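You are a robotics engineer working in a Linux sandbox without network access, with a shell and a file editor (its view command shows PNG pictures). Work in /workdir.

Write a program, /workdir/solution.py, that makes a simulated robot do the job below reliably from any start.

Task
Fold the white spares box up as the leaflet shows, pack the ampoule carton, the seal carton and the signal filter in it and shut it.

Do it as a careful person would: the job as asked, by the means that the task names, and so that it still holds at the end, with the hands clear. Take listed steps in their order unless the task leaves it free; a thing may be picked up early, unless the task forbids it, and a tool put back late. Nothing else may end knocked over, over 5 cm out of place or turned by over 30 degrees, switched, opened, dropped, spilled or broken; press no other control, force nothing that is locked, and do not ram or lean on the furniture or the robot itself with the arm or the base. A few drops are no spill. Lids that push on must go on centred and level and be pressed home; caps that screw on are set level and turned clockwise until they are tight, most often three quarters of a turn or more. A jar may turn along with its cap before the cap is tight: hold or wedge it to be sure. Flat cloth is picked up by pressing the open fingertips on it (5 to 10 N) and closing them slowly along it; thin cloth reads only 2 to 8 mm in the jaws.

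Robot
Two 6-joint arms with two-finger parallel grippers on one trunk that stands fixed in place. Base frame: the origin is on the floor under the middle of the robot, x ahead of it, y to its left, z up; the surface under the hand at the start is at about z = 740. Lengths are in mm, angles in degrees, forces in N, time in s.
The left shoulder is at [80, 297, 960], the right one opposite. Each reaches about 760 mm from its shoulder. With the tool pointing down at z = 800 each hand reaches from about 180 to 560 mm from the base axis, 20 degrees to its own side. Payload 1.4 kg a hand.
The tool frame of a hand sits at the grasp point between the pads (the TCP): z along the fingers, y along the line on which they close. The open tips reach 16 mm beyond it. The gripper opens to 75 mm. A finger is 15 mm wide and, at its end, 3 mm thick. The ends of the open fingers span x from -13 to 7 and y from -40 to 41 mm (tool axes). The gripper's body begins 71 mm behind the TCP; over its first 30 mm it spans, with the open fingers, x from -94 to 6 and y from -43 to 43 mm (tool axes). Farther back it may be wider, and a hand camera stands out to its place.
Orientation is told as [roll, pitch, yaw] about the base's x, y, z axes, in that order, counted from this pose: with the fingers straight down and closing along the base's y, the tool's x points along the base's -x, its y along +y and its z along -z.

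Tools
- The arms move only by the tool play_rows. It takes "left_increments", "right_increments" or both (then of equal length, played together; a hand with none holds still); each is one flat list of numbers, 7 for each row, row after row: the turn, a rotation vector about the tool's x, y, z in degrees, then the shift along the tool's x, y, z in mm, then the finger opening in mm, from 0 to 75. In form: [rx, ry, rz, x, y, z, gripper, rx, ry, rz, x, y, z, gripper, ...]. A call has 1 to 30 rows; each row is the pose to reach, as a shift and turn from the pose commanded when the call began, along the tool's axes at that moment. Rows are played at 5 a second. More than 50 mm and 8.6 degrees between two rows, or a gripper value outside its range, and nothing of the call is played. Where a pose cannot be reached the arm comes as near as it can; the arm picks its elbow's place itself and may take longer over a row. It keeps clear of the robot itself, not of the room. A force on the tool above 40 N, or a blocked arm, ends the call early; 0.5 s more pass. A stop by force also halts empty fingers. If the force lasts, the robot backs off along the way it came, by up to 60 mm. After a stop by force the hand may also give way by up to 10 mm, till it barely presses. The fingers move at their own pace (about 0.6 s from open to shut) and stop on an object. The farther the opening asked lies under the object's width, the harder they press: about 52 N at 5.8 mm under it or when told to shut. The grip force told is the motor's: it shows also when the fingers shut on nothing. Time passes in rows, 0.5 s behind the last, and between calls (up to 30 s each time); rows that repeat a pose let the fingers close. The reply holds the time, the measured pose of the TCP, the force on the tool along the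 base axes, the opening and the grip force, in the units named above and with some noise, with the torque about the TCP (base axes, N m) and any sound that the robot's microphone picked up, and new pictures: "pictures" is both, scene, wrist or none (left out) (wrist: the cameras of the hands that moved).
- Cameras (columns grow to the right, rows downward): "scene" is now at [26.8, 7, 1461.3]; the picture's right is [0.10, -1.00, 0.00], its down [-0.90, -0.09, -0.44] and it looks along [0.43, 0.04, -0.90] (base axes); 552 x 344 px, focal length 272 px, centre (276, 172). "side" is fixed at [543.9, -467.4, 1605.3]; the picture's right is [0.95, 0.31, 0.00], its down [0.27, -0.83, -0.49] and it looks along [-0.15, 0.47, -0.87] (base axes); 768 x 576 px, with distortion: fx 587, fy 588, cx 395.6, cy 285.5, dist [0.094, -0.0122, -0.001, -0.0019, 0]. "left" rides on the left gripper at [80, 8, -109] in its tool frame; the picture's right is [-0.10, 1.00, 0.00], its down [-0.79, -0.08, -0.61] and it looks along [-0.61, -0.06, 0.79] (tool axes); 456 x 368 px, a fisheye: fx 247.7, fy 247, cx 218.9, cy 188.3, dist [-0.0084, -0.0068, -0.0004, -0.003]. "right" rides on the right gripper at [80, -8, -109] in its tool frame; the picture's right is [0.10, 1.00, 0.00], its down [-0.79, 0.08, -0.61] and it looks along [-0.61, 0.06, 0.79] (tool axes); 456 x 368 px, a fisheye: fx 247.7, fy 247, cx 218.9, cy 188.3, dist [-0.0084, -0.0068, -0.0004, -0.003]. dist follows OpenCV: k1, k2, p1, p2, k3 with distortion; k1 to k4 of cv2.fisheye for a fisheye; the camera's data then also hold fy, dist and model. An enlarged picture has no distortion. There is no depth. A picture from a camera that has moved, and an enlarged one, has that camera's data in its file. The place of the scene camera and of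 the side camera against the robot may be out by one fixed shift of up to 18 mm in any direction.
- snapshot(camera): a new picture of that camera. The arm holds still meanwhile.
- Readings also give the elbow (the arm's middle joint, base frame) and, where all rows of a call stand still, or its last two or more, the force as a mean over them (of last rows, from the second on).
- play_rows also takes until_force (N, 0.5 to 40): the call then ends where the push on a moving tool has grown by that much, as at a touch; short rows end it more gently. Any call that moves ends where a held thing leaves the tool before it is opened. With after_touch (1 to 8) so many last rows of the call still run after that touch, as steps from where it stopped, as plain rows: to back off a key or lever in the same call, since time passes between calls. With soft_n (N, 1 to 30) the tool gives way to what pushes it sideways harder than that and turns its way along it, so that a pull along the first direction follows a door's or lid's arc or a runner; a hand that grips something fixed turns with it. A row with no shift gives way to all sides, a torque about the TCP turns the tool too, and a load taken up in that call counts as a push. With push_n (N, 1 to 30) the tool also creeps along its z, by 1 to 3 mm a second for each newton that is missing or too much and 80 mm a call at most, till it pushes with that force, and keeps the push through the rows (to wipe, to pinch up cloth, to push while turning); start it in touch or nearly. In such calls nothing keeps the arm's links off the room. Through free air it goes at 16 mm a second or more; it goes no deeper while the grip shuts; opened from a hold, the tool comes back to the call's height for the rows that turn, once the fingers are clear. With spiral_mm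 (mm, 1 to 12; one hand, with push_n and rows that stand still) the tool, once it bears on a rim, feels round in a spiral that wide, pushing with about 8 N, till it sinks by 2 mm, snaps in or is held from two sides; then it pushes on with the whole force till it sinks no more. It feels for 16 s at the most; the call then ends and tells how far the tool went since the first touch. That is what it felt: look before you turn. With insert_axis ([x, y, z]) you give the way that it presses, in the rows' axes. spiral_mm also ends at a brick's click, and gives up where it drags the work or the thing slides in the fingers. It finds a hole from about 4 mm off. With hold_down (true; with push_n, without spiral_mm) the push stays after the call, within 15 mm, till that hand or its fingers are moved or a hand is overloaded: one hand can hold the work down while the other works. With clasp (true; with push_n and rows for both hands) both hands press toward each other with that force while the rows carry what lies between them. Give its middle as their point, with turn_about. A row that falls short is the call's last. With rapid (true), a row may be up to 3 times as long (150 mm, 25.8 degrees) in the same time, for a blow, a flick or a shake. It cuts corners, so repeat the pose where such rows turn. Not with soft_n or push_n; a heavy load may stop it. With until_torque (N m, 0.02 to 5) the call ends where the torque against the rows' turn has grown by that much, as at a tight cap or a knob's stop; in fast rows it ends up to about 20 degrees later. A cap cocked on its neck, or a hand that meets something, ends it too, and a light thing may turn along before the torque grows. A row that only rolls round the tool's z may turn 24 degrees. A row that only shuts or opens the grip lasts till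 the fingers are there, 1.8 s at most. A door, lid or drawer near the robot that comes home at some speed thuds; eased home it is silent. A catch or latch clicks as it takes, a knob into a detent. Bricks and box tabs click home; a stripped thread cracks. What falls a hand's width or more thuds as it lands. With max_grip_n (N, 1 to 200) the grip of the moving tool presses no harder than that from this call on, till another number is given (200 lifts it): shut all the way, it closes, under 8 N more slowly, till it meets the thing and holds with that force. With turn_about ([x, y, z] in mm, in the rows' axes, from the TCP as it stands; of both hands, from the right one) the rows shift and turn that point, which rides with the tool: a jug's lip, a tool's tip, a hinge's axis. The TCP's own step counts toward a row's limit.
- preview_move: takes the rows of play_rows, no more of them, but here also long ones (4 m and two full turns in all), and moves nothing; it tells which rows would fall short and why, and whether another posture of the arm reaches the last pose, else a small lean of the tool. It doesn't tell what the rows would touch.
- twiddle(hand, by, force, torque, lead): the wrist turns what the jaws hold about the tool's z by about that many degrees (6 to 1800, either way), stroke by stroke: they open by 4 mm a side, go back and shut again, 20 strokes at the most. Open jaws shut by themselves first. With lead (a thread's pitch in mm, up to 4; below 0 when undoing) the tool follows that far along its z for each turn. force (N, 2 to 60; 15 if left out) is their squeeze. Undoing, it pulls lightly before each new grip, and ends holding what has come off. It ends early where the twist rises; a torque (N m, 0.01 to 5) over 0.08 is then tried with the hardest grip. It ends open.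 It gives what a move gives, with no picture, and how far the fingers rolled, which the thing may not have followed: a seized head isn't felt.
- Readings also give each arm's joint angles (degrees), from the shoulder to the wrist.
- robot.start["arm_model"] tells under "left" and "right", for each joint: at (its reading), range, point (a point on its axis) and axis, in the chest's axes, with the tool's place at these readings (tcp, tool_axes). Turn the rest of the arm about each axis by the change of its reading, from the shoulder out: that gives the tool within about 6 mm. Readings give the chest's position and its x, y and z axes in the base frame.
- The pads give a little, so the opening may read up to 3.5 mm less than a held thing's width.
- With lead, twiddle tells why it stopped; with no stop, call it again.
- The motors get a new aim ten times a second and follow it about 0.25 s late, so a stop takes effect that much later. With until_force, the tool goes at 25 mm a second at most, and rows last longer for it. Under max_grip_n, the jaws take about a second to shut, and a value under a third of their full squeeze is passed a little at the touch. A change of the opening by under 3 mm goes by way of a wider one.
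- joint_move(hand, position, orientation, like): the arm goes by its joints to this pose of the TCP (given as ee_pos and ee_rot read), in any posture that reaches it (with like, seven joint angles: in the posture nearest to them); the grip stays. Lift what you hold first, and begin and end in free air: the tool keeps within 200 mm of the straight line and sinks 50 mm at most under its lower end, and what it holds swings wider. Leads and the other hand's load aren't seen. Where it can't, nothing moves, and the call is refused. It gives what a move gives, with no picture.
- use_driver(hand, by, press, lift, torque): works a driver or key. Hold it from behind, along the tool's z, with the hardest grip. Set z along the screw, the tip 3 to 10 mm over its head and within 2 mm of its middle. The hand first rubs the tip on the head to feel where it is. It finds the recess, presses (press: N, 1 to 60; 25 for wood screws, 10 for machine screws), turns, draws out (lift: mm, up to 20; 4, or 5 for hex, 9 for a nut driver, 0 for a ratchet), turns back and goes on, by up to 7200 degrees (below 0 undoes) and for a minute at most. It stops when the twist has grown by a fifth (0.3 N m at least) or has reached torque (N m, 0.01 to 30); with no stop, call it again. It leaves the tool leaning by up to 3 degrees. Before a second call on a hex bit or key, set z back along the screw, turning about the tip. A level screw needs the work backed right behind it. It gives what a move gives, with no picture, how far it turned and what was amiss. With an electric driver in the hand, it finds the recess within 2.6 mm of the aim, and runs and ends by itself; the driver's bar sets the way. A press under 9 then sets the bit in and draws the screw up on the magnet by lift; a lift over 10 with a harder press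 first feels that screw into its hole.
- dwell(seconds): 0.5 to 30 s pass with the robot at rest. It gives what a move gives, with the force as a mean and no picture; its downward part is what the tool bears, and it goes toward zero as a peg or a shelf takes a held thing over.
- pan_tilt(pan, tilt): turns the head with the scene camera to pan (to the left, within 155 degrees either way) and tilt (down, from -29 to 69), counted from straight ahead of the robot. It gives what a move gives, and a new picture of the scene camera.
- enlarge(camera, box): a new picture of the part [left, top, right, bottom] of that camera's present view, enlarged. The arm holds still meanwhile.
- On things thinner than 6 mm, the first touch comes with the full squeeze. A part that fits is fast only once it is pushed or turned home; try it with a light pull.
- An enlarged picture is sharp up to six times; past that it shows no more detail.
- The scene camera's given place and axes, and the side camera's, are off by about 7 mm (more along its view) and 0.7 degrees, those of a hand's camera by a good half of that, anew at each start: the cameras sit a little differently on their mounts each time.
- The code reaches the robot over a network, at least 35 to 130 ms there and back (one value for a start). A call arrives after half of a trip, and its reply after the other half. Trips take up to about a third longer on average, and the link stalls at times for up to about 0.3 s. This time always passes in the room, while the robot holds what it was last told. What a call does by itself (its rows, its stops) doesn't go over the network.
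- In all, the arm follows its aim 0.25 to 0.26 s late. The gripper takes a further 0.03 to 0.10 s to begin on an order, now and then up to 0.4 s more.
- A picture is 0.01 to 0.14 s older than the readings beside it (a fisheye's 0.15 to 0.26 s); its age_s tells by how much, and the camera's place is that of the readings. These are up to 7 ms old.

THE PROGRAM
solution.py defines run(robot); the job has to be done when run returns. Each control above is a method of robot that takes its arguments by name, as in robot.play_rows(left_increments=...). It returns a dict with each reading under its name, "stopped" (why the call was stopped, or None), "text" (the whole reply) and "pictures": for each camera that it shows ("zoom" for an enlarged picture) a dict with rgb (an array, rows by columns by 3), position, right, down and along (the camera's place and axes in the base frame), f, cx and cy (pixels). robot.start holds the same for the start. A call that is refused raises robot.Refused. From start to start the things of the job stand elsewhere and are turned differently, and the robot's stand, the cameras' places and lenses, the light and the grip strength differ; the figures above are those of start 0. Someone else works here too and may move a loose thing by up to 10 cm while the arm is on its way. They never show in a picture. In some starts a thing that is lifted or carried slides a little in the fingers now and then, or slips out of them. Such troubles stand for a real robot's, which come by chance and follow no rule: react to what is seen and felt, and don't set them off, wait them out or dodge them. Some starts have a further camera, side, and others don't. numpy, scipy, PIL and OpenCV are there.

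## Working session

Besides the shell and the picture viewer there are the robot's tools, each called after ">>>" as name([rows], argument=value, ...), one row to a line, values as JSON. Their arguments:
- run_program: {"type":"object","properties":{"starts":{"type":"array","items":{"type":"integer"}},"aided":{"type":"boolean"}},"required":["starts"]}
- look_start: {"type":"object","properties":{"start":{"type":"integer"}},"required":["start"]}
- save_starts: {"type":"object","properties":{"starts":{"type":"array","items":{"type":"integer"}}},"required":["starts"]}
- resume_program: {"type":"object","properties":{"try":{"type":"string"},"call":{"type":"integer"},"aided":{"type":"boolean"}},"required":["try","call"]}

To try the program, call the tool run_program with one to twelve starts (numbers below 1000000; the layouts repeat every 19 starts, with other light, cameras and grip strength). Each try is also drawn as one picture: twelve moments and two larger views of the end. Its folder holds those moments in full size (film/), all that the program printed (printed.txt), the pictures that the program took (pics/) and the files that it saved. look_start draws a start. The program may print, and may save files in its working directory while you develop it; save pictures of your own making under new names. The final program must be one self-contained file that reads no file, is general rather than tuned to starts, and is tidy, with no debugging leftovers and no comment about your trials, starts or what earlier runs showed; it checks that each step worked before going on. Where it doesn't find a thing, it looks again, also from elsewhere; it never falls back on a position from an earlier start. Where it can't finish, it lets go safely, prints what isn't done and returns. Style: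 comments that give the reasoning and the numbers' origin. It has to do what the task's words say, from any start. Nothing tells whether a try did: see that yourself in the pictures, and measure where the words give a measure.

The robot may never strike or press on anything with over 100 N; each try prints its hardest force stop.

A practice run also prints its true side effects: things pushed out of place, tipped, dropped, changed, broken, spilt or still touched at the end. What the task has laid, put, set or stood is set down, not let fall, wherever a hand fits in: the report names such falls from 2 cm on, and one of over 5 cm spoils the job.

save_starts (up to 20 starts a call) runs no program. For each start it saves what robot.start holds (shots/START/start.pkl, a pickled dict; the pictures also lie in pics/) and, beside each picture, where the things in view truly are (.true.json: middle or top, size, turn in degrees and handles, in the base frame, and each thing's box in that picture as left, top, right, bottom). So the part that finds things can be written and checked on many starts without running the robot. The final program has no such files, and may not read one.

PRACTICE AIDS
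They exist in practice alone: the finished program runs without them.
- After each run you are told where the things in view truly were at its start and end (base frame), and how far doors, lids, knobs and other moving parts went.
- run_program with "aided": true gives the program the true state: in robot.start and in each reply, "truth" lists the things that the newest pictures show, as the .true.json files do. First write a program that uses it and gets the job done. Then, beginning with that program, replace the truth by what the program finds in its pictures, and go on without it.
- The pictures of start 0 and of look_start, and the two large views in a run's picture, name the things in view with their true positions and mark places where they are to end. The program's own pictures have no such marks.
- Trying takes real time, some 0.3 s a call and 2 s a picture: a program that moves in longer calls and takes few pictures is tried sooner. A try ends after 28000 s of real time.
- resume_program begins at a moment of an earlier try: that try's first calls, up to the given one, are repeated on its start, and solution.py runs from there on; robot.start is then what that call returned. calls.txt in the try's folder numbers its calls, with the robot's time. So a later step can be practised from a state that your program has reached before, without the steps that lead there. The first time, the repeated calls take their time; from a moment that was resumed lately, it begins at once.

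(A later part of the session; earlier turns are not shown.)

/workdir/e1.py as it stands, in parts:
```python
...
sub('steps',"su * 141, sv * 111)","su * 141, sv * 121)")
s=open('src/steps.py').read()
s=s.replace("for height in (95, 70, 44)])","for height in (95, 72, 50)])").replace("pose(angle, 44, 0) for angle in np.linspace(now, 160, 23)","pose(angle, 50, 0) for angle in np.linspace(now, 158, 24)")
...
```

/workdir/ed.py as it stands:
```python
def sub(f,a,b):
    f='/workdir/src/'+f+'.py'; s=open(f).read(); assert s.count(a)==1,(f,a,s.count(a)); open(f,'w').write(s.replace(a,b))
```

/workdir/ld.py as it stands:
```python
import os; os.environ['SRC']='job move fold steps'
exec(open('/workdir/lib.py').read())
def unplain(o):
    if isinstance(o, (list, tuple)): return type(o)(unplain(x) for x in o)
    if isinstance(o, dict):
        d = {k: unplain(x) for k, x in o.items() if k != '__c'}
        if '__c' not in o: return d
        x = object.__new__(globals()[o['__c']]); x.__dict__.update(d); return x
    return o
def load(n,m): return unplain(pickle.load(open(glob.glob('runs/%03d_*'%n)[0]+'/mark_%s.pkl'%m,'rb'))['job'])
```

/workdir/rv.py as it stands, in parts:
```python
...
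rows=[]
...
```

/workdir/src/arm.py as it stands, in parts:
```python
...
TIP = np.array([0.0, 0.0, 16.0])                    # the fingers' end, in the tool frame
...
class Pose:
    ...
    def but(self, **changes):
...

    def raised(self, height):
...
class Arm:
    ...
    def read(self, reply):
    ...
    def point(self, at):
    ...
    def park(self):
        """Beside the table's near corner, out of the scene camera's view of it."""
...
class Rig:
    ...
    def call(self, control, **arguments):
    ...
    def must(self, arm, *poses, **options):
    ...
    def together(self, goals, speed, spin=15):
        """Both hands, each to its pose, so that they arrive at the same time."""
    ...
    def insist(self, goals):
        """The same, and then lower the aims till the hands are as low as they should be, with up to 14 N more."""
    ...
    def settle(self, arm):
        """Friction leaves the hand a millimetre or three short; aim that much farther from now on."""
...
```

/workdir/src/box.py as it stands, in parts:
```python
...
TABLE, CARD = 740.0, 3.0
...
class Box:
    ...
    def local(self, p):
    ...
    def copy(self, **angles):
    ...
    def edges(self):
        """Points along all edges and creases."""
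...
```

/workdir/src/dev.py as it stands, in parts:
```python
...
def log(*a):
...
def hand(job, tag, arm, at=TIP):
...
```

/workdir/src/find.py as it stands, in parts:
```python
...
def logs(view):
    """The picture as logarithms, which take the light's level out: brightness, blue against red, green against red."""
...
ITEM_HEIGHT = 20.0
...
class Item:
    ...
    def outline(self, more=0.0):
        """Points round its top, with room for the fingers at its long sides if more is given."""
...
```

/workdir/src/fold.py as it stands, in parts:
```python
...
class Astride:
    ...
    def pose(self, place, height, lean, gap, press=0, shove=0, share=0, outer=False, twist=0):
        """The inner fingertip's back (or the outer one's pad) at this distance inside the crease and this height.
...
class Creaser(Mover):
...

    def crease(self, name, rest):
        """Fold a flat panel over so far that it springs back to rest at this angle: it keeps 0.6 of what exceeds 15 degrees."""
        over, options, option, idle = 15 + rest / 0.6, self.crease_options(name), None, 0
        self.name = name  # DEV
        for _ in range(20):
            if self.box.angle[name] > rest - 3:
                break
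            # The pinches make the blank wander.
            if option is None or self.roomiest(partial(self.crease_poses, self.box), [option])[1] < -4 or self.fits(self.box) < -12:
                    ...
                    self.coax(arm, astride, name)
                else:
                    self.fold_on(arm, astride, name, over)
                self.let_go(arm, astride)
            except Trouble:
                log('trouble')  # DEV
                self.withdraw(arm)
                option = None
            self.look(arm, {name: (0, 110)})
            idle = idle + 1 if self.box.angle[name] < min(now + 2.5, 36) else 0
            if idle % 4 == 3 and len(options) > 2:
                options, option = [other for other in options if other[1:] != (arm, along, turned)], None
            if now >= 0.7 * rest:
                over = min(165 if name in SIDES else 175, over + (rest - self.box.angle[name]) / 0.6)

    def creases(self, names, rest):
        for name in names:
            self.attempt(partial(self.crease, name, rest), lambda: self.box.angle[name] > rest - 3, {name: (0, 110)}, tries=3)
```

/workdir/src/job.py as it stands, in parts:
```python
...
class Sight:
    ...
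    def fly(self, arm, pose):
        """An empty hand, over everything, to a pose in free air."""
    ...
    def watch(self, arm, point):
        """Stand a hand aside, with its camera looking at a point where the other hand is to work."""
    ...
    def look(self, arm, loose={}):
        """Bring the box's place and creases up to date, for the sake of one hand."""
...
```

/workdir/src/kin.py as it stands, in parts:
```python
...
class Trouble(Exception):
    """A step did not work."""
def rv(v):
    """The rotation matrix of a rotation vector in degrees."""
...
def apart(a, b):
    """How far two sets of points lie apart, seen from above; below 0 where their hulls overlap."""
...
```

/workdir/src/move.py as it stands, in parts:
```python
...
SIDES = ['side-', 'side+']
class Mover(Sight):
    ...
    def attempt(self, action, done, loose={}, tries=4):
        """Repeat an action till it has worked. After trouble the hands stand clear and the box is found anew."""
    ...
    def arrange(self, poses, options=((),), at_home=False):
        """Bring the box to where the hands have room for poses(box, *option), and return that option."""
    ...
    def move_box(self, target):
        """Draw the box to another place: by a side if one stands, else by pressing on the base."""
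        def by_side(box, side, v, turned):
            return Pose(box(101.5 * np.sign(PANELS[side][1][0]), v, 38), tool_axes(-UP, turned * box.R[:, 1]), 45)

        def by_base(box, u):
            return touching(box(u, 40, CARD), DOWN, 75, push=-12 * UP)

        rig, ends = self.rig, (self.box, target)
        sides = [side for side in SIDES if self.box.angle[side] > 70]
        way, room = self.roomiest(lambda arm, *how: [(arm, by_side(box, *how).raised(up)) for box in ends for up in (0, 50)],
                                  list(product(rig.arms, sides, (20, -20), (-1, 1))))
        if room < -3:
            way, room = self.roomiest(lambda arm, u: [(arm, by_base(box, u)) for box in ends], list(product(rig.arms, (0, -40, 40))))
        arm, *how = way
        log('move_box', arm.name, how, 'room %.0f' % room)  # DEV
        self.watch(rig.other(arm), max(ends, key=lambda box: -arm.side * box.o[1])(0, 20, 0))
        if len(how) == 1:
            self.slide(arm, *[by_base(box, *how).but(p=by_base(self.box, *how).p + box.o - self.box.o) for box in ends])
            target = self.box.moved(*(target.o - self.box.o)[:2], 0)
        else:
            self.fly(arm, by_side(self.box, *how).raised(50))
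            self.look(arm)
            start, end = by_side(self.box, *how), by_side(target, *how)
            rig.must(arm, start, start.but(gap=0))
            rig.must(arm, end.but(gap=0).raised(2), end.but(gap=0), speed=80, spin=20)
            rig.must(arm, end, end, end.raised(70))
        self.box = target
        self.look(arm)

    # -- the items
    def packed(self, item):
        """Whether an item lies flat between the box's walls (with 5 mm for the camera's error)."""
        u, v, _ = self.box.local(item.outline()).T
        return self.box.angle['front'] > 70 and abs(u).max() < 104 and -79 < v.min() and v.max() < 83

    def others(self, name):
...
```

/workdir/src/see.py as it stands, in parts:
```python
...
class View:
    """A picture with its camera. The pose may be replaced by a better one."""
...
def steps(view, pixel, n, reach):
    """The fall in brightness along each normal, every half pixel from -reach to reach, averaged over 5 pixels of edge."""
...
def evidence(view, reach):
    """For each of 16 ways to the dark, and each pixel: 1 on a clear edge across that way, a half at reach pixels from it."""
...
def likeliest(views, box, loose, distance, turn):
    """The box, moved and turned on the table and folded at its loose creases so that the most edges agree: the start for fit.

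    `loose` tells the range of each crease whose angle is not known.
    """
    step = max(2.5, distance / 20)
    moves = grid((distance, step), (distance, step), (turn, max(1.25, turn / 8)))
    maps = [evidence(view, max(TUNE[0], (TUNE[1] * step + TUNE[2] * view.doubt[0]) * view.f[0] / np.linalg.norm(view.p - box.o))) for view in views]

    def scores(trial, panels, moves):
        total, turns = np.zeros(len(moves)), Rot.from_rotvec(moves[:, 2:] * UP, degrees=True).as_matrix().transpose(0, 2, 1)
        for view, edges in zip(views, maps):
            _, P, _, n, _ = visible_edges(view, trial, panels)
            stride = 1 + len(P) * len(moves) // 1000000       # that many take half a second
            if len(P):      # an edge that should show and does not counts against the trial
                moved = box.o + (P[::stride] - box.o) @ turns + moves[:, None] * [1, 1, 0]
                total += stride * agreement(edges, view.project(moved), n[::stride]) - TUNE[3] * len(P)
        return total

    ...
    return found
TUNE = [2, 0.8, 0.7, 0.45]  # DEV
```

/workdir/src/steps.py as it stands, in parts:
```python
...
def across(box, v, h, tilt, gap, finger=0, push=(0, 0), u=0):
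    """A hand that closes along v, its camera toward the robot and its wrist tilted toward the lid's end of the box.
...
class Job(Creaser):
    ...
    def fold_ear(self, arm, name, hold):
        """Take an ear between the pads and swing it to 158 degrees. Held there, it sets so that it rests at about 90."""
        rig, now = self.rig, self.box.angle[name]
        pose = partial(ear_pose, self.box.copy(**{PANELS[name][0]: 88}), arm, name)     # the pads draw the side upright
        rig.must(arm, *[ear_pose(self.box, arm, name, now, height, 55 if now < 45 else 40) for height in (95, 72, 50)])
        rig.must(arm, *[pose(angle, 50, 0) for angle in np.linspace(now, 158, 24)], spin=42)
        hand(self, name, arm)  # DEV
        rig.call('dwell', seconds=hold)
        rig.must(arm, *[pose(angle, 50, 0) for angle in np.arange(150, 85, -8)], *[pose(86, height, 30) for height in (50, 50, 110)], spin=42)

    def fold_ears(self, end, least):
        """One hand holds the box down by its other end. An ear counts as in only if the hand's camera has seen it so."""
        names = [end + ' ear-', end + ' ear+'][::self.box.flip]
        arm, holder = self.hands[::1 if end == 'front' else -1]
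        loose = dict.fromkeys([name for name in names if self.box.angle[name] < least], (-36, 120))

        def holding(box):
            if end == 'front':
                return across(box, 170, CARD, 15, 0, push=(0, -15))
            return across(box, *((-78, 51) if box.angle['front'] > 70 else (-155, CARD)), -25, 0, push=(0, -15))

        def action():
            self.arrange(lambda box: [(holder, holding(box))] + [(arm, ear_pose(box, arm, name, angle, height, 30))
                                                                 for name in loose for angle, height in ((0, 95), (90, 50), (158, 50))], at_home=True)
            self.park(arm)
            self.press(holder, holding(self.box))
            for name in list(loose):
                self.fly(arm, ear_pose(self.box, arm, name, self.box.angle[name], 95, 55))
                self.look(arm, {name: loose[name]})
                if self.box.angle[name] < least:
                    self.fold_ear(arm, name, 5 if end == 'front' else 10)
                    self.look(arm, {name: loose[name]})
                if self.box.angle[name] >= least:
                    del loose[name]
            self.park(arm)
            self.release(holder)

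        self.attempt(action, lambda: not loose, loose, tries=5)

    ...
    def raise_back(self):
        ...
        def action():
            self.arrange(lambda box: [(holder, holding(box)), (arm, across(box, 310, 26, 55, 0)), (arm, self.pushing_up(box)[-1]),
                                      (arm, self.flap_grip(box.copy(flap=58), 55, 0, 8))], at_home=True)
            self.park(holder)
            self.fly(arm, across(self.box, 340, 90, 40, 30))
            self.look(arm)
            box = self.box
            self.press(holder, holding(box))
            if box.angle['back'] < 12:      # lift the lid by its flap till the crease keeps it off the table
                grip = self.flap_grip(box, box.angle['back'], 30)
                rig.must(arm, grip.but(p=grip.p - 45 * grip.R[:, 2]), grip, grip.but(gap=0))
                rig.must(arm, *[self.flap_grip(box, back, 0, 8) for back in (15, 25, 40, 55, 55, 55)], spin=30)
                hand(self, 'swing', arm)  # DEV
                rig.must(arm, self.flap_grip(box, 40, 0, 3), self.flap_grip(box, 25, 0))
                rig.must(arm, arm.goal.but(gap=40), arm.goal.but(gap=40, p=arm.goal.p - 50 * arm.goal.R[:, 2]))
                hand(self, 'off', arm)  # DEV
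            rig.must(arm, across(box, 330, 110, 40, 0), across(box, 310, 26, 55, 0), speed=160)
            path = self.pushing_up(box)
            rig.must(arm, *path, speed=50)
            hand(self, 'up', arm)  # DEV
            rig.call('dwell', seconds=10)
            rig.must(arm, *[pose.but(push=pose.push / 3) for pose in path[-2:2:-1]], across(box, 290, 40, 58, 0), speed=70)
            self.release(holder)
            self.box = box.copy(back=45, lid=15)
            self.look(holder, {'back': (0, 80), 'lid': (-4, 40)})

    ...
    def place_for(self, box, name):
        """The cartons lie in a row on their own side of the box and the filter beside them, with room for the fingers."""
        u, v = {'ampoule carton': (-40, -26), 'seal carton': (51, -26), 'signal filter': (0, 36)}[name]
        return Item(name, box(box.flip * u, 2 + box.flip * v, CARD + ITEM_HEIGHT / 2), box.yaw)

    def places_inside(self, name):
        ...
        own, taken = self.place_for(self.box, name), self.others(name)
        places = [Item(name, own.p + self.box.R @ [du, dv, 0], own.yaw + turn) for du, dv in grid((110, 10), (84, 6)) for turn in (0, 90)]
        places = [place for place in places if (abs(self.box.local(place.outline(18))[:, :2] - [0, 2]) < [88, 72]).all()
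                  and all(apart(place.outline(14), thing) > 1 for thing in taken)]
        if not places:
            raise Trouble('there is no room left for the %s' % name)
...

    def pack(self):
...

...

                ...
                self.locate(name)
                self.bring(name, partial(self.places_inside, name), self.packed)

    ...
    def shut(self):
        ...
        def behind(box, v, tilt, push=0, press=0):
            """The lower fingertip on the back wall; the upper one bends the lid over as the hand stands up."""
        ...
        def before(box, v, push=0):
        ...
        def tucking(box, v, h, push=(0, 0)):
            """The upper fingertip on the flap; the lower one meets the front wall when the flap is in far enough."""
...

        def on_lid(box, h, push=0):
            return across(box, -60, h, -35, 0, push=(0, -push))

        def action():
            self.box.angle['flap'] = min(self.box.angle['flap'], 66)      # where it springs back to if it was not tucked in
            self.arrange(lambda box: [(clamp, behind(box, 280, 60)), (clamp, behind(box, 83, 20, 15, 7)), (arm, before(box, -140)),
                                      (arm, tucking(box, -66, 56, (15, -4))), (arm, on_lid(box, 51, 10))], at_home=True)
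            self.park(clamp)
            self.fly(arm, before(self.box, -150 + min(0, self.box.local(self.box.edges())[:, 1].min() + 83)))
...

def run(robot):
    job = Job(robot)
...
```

View /workdir/pics/a.png

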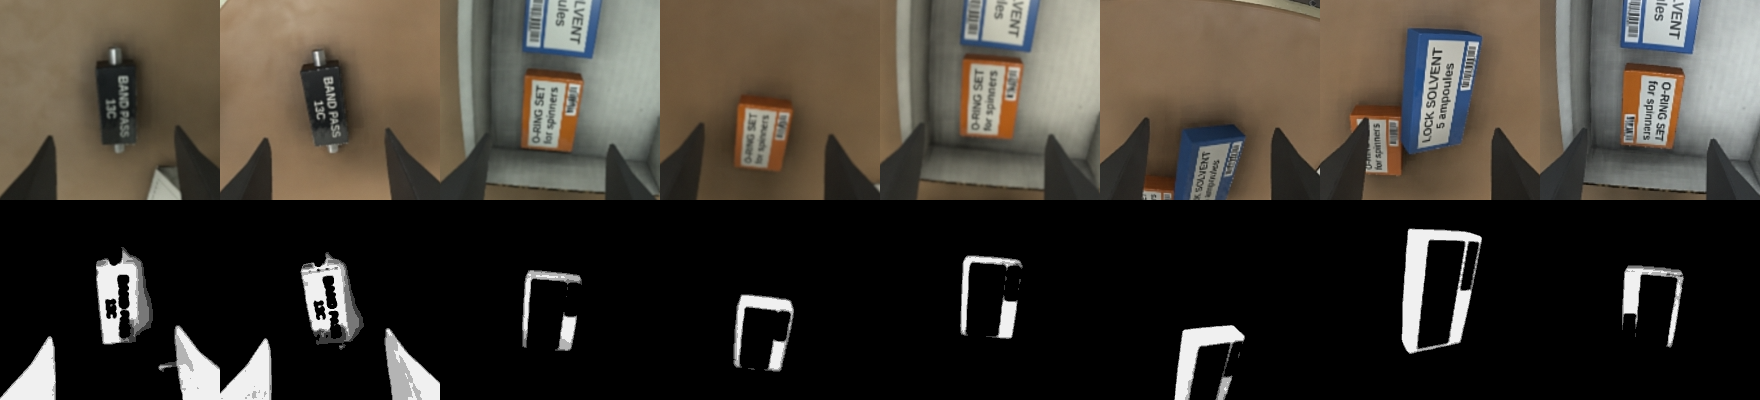

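```bash
cd /workdir && python3 - <<'E'
from ed import sub
sub('find','''    """The patch on the table that has an item's colour and outline, or None. Several shades are tried: lights differ."""''',
'''    """The patch on the table that has an item's colour and outline, or None.

    Several shades are tried, as lights differ, and several bridges (pixels) over the breaks that labels and letters make.
    """''')
sub('find','''    for least in (-0.12, 0, 0.12, 0.25):
        mask = cv2.morphologyEx((colour > least).astype(np.uint8), cv2.MORPH_CLOSE, np.ones((3, 3), np.uint8))
''','''    for least, bridge in product((-0.12, 0, 0.12, 0.25, 0.4), (3, 13, 29)):
        mask = cv2.morphologyEx((colour > least).astype(np.uint8), cv2.MORPH_CLOSE, np.ones((bridge, bridge), np.uint8))
''')
sub('find','''    # A carton's label leaves only a thin rim of its colour, which may show with breaks.
''','''    # A carton's label leaves only a rim of its colour; of the filter only the black body, 70 mm long, counts.
''')
E
time OMP_NUM_THREADS=1 python3 ri.py 57
```

```text
13 113:amp1.5@1 123:amp1.1@-1 126:sea2.5@74,sig4.0@78 135:sea1.7@-4 144:sea0.9@1 853:amp0.7@-3 861:amp1.2@-1 867:sea1.3@-5 875:sea3.4@2,(sig7.9) 881:sig2.1@-4 891:sig3.9@-2 901:sig3.7@1 911:sig3.9@-2 921:sig3.9@-2 931:sig3.5@-2 941:sig3.9@1 949:sig0.6@0
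15 112:sea1.2@6 120:sea0.8@-2 124:sea0.9@-0 133:sea0.9@0
16 113:sig1.7@5 122:sig1.2@1 783:amp1.0@1 791:amp0.7@-0 797:sea1.1@9 804:(sea11.7) 807:sea0.7@1 815:sea1.0@0 827:sig1.5@6 835:sig0.9@0
17 112:amp1.2@-2 121:amp1.0@-0 125:sea1.4@3 134:sea1.1@-1 782:amp0.9@-3 790:amp1.0@-0 796:sea0.6@-3 804:sea0.4@-1 816:sig4.1@-4 826:sig3.3@-2 836:sig4.0@-2 846:sig4.1@-5 856:sig3.7@-3 866:sig4.2@-3 876:sig4.0@-6 886:sig4.3@-5
19 113:amp1.1@-2 122:amp0.8@-1 126:sea1.2@4 135:sea0.9@0 750:amp0.6@-2 758:amp1.1@0 764:sea1.0@-4 772:sea0.9@-2 778:(amp24.2),sig1.0@-1 786:sig1.0@0
2 118:amp1.0@-4 127:amp0.8@-1 130:sea1.3@1 140:sea0.8@1 972:amp0.8@-2 980:amp0.8@-0,(sig8.0) 986:sea1.3@-4 994:sea0.8@1 1005:sig4.0@11 1013:sig0.8@2
28 113:amp1.1@-2 123:NONE 778:amp4.1@-4 786:amp0.9@5 792:sea1.3@-7 800:sea0.8@0 806:(amp33.8),sig2.7@1 814:(amp29.9),sig1.0@1
3 112:sea1.6@-2 122:sea1.6@1 125:amp1.0@-3 135:amp0.7@-2
real	0m7.141s
user	0m6.908s
sys	0m0.787s
```

```bash
cd /workdir && python3 - <<'E'
import sys; __name__='x'; exec(open('rg.py').read())
import json
for st,n,row in ((17,816,115),(2,1005,115),(13,891,120)):
    f=glob.glob('runs/057_start%d/pics/%d_*.png'%(st,n))[0]; m=json.load(open(f[:-4]+'.json')); m['rgb']=cv2.imread(f)[...,::-1].copy(); v=View(m)
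    L=cv2.GaussianBlur(logs(v),(0,0),0.8); ref=np.percentile(L[...,0],65)
    print(st,(ref-L[row,186:266:5,0]).round(1)); print('   ',L[row,186:266:5,1])
E
python3 - <<'E'
import os; os.chdir('/workdir')
from ed import sub
sub('find',"return np.minimum(np.percentile(bright, 65) - 0.7 - bright, 0.5 - abs(blue))","return np.min([np.percentile(bright, 65) - 0.45 - bright, 2 * (blue + 0.22), 0.7 - blue], 0)     # a shadow is dark too, but brown")
E
OMP_NUM_THREADS=1 python3 ri.py 57 | sed 's/[0-9]*:amp[^ ,]* //g; s/[0-9]*:sea[^ ,]* //g'
```

```text
17 [ 0.1  0.2  0.3  0.3  0.6  1.3  1.2  1.2  1.2 -0.1  0.5  1.2  0.9  0.8  0.6  0.5]
    [-0.34 -0.35 -0.34 -0.32 -0.21  0.12  0.12  0.1   0.09 -0.    0.03  0.08 -0.21 -0.42 -0.4  -0.41]
2 [0.2 0.3 0.9 1.1 1.2 1.2 0.  0.6 1.2 1.1 0.8 0.6 0.4 0.3 0.2 0.2]
    [-0.38 -0.31 -0.    0.06  0.04  0.05 -0.03 -0.02  0.07 -0.11 -0.39 -0.42 -0.43 -0.44 -0.44 -0.46]
13 [0.1 0.2 0.3 0.4 1.4 1.3 0.1 0.9 1.2 1.2 1.3 1.2 0.8 0.6 0.5 0.4]
    [-0.33 -0.32 -0.3  -0.29  0.09  0.12  0.03  0.08  0.14  0.13  0.13  0.06 -0.37 -0.37 -0.38 -0.4 ]
13 123:amp1.1@-1,(sig7.6) 881:sig1.5@-0 891:sig1.2@-1 901:sig1.4@-1 911:sig1.9@-0 921:sig1.3@-0 931:sig1.6@1 941:sig1.2@-0 949:sig0.6@0
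15 133:sea0.9@0
16 113:sig0.9@5 122:sig1.0@0 804:(sea11.7) 827:sig1.2@4 835:sig0.4@0
17 112:amp1.2@-2,(sig10.1) 121:amp1.0@-0,(sig10.6) 782:amp0.9@-3,(sig10.3) 790:amp1.0@-0,(sig9.6) 816:sig1.4@-2 826:sig1.3@-1 836:sig1.2@-1 846:sig1.2@-2 856:sig1.3@-1 866:sig1.3@-1 876:sig1.2@-2 886:sig1.4@-0
19 778:(amp24.2),sig0.7@-1 786:sig1.0@0
2 118:amp1.0@-4,(sig9.8) 127:amp0.8@-1,(sig8.8) 972:amp0.8@-2,(sig8.9) 980:amp0.8@-0,(sig6.8) 1005:sig1.4@5 1013:sig0.7@2
28 123:NONE 786:amp0.9@5,(sig21.8) 806:(amp33.8),sig1.4@2 814:(amp29.9),sig0.9@0
3 125:amp1.0@-3,(sig9.2) 135:amp0.7@-2,(sig8.6)
```

```bash
cd /workdir && python3 - <<'E'
from ed import sub
# ears
sub('steps','''        rig.call('dwell', seconds=hold)
        rig.must(arm, *[pose(angle, 50, 0) for angle in np.arange(150, 85, -8)], *[pose(86, height, 30) for height in (50, 50, 110)], spin=42)
''','''        held = arm.gap > 1.1        # card between the pads reads 2 mm
        rig.call('dwell', seconds=hold if held else 0.5)
        rig.must(arm, *[pose(angle, 50, 0) for angle in np.arange(150, 85, -8)], *[pose(86, height, 30) for height in (50, 50, 110)], spin=42)
        if not held:
            raise Trouble('the ear was missed')
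        self.box.angle[name] = 90
''')
sub('steps','''        loose = dict.fromkeys([name for name in names if self.box.angle[name] < least], (-36, 120))
''','''        loose = {name: (-51, 120 if self.box.angle[name] > 20 else 20) for name in names if self.box.angle[name] < least}
''')
sub('steps','''                if self.box.angle[name] < least:
                    self.fold_ear(''','''                if self.box.angle[name] < least:
                    loose[name] = -51, 120
                    self.fold_ear(''')
sub('move','''            rig.must(arm, end, end, end.raised(70))
''','''            rig.must(arm, end, end, end.raised(70))
            target.angle[how[0]] = np.clip(target.angle[how[0]], 80, 91)      # the pads have drawn it upright
''')
sub('fold','''            self.look(arm, {name: (0, 110)})
''','''            self.look(arm, self.unknown(name))
''')
sub('fold','''    def crease(self, name, rest):''','''    def unknown(self, name):
        """The creases that folding this one may change. When a side is folded far over, the base bends its ears outward."""
        ears = [end + ' ear' + name[-1] for end in ('front', 'back') if name in SIDES and self.box.angle[name] >= 36]
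        return {name: (0, 110)} | dict.fromkeys(ears, (-51, 0))

    def crease(self, name, rest):''')
sub('fold','''lambda: self.box.angle[name] > rest - 3, {name: (0, 110)}, tries=3)''','''lambda: self.box.angle[name] > rest - 3, {name: (0, 110)}, tries=4)''')
# packing
sub('move','''    def packed(self, item):
        """Whether an item lies flat between the box's walls (with 5 mm for the camera's error)."""
        u, v, _ = self.box.local(item.outline()).T
        return self.box.angle['front'] > 70 and abs(u).max() < 104 and -79 < v.min() and v.max() < 83
''','''    def packed(self, item, clear=-5):
        """Whether an item lies between the box's walls, this far from those that wings and flap come down along."""
        u, v, _ = self.box.local(item.outline()).T
        return self.box.angle['front'] > 70 and abs(u).max() < 100 - clear and -73 + clear < v.min() and v.max() < 83
''')
sub('steps','''        """The cartons lie in a row on their own side of the box and the filter beside them, with room for the fingers."""
        u, v = {'ampoule carton': (-40, -26), 'seal carton': (51, -26), 'signal filter': (0, 36)}[name]
        return Item(name, box(box.flip * u, 2 + box.flip * v, CARD + ITEM_HEIGHT / 2), box.yaw)
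''','''        """The cartons lie side by side and the filter across their ends, clear of wings and flap and with room for the fingers."""
        u, v, turn = {'ampoule carton': (24, -28, 0), 'seal carton': (24, 33, 0), 'signal filter': (-58, 0, 90)}[name]
        return Item(name, box(box.flip * u, 4 + box.flip * v, CARD + ITEM_HEIGHT / 2), box.yaw + turn)
''')
sub('steps','''        places = [place for place in places if (abs(self.box.local(place.outline(18))[:, :2] - [0, 2]) < [88, 72]).all()
                  and all(apart(place.outline(14), thing) > 1 for thing in taken)]
''','''        places = [place for place in places if self.packed(place, 20) and (abs(self.box.local(place.outline(18))[:, :2] - [0, 2]) < [96, 75]).all()
                  and all(apart(place.outline(12), thing) > 1 for thing in taken)]
''')
sub('steps','''partial(self.places_inside, name), self.packed)''','''partial(self.places_inside, name), partial(self.packed, clear=13))''')
s=open('src/steps.py').read()
a=s.index("        def on_lid(box, h, push=0):"); b=s.index("def run(robot):")
s=s[:a]+'''        def on_lid(box, h, push=0, u=0):
            return across(box, -60, h, -35, 0, push=(0, -push), u=u)

        def opening():
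            return 180 - self.box.angle['back'] - self.box.angle['lid']

        def tuck():
            self.box.angle['flap'] = min(self.box.angle['flap'], 66)      # where it springs back to if it was not tucked in
            self.park(clamp)
            self.fly(arm, before(self.box, -150 + min(0, self.box.local(self.box.edges())[:, 1].min() + 83)))
            self.look(arm, loose)
            box = self.box
            self.fly(clamp, behind(box, max(box.local(box.edges())[:, 1].max() + 70, 160), 60))
            rig.together({clamp: behind(box, min(200, box.local(clamp.goal.p)[1]), 60), arm: before(box, -84)}, 100)
            for v, tilt, push, press in ((130, 60, 2, 0), (100, 60, 5, 1), (83, 58, 10, 2), (83, 42, 8, 4)):
                rig.together({clamp: behind(box, v, tilt, push, press), arm: before(box, -83, push)}, 50)
            rig.insist({clamp: behind(box, 83, 32, 2, 5), arm: before(box, -83, 2)})
            hand(self, 'clamped', clamp, clamp.goal.at)  # DEV
            rig.must(arm, before(box, -140))
            self.box = box.copy(back=90, lid=68)
            self.look(arm, {'lid': (46, 90)})
            box = self.box
            _, v, h = box.local(box.point('flap', 0, 283))
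            rig.must(arm, tucking(box, -135, h + 10), tucking(box, v - 33, h + 5), speed=80)
            rig.settle(arm)
            # The finger swings the flap in on an arc of 31 mm. Then lid and finger go down together, till the flap's end is
            # 10 mm inside the front wall: the clamp's tilts of 28 and 22 degrees leave the lid 17 and 11 degrees open.
            for push, *finger in ((2, v - 27, h - 16, (2, -4)), (7, v - 16, h - 25, (7, -3))):
                rig.together({clamp: behind(box, 83, 32, push, 6), arm: tucking(box, *finger)}, 30)
            for tilt, height in ((32, 80), (28, 68), (22, 57)):
                rig.insist({clamp: behind(box, 83, tilt, 15, 7), arm: tucking(box, -66, height, (15, -2))})
                hand(self, 'tuck', arm, [0, box.flip * 21, 16]); log('   clamp', box.local(clamp.point(clamp.goal.at)), clamp.force @ box.R, clamp.trim, arm.trim)  # DEV
            rig.together({clamp: behind(box, 83, 20, 3, 6), arm: tucking(box, -70, 58, (3, 0))}, 30)
            arm.trim = np.zeros(3)
            rig.must(arm, tucking(box, -100, 62), tucking(box, -100, 120), on_lid(box, 110))
            hand(self, 'off', arm)  # DEV

        def action():
            self.arrange(lambda box: [(clamp, behind(box, 280, 60)), (clamp, behind(box, 83, 20, 15, 7)), (arm, before(box, -140)),
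                                      (arm, tucking(box, -66, 56, (15, -4))), (arm, on_lid(box, 51, 10))], at_home=opening() > 20)
            clamped = opening() > 20        # else the flap is in, or the lid would have sprung up farther
            if clamped:
                tuck()
            else:
                self.fly(arm, on_lid(self.box, 110))
            box = self.box
            for u in (0, -50, 50):      # a wing may catch on its side's rim
                arm.trim = np.zeros(3)
                rig.must(arm, on_lid(box, 75, u=u), on_lid(box, 66, 2, u), speed=60)
                rig.insist({arm: on_lid(box, 51.5, 4, u)})
                hand(self, 'pressed', arm)  # DEV
                heights.append(arm.point(TIP)[2] - TABLE)
                if heights[-1] < 57:
                    break
            rig.call('dwell', seconds=15)       # the creases set
            if clamped:
                clamp.trim = np.zeros(3)
                drawn = clamp.goal.but(p=clamp.goal.p - 25 * clamp.goal.R[:, 2])
                rig.must(clamp, drawn.raised(0), drawn.raised(80))
            arm.trim = np.zeros(3)
            rig.must(arm, on_lid(box, 56, u=u), on_lid(box, 90, u=u), speed=30)
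            rig.must(arm, before(box, -170).raised(60))
            self.watch(clamp, box(0, 0, 0))
            rig.call('dwell', seconds=5)
            self.box = box.copy(back=88, lid=93, flap=86)
            self.look(arm, loose)

        # It is shut if the fingertip has felt the lid at the walls' height, and the lid is seen to have stayed down.
        loose, heights = {'back': (34, 91), 'lid': (8, 96)}, [np.inf]
        self.attempt(action, lambda: heights[-1] < 57 and opening() < 6, loose, tries=5)


'''+s[b:]
s=s.replace("""            self.arrange(lambda box: [(clamp, behind(box, 280, 60)), (clamp, behind(box, 83, 20, 15, 7)), (arm, before(box, -140)),
                                      (arm, tucking(box, -66, 56, (15, -4))), (arm, on_lid(box, 51, 10))], at_home=opening() > 20)
            clamped = opening() > 20 ""","""            clamped = opening() > 20 """).replace("""      # where it springs back to if it was not tucked in
""","""      # where it springs back to if it was not tucked in
            self.arrange(lambda box: [(clamp, behind(box, 280, 60)), (clamp, behind(box, 83, 20, 15, 7)), (arm, before(box, -140)),
                                      (arm, tucking(box, -66, 56, (15, -4))), (arm, on_lid(box, 51, 10))], at_home=True)
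""")
s=s.replace("""            rig.must(arm, *path, speed=50)
            hand(self, 'up', arm)  # DEV""","""            for part in (path[:3], path[3:4], path[4:5]):  # DEV
                rig.must(arm, *part, speed=50); hand(self, 'push', arm); hand(self, '  holder', holder)  # DEV
            rig.must(arm, *path[5:], speed=50)  # DEV
            if 0:  # DEV
             rig.must(arm, *path, speed=50)
            hand(self, 'up', arm)  # DEV""")
open('src/steps.py','w').write(s)
sub('see',"max(TUNE[0], (TUNE[1] * step + TUNE[2] * view.doubt[0])","max(2, (0.8 * step + 0.7 * view.doubt[0])")
sub('see',"TUNE[3] * len(P)","0.45 * len(P)")
sub('see',"TUNE = [2, 0.8, 0.7, 0.45]  # DEV\n","")
E
cat mk; export OMP_NUM_THREADS=1 OPENBLAS_NUM_THREADS=1; (K=lid timeout 500 python3 rg.py 57 > /tmp/a.txt &  EVERY=5,1 timeout 500 python3 rg.py 57 > /tmp/b.txt; wait); cat /tmp/a.txt /tmp/b.txt
```

```text
#!/usr/bin/env python3
# usage: mk [file.py...] [RUNNUMBER[/START]:mark[:stage]] [LAST=stage] [QUIET=1] [KEEP=1]
import sys,glob,base64,pickle,os
os.chdir('/workdir')
fs=[a for a in sys.argv[1:] if a.endswith('.py')]; res=[]; opt=dict(LAST='',QUIET='',KEEP='')
for a in sys.argv[1:]:
    if '=' in a: k,v=a.split('='); opt[k]=v
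    elif ':' in a:
        n,m,*stg=a.split(':'); n,_,st=n.partition('/'); d=glob.glob('runs/%03d_start%s'%(int(n),st or '*'))[0]; b=open(d+'/mark_%s.pkl'%m,'rb').read()
        res.append((stg[0] if stg else m,base64.b64encode(b).decode())); print('try',d,'call',pickle.loads(b)['n'])
src=''.join(open(f).read() for f in ['src/%s.py'%n for n in open('src/ORDER').read().split()]+fs)+'RESUME = %r\n'%res+''.join('%s = %r\n'%kv for kv in opt.items())
compile(src,'solution.py','exec'); open('solution.py','w').write(src)
16 73 3 back 86>94(1.0) true ? lid 86>86(1.0) true 94 
16 74 3 lid 68>87(1.1) true 94 
28 74 3 back 90>57(3.7) true ? lid 79>37(4.6) true 58 
3 of 31
2 54 3 front ear- 0>106(1.4) true -44 
1 of 74
```

```bash
cd /workdir
./mk QUIET=1
```

```text
(no output)
```

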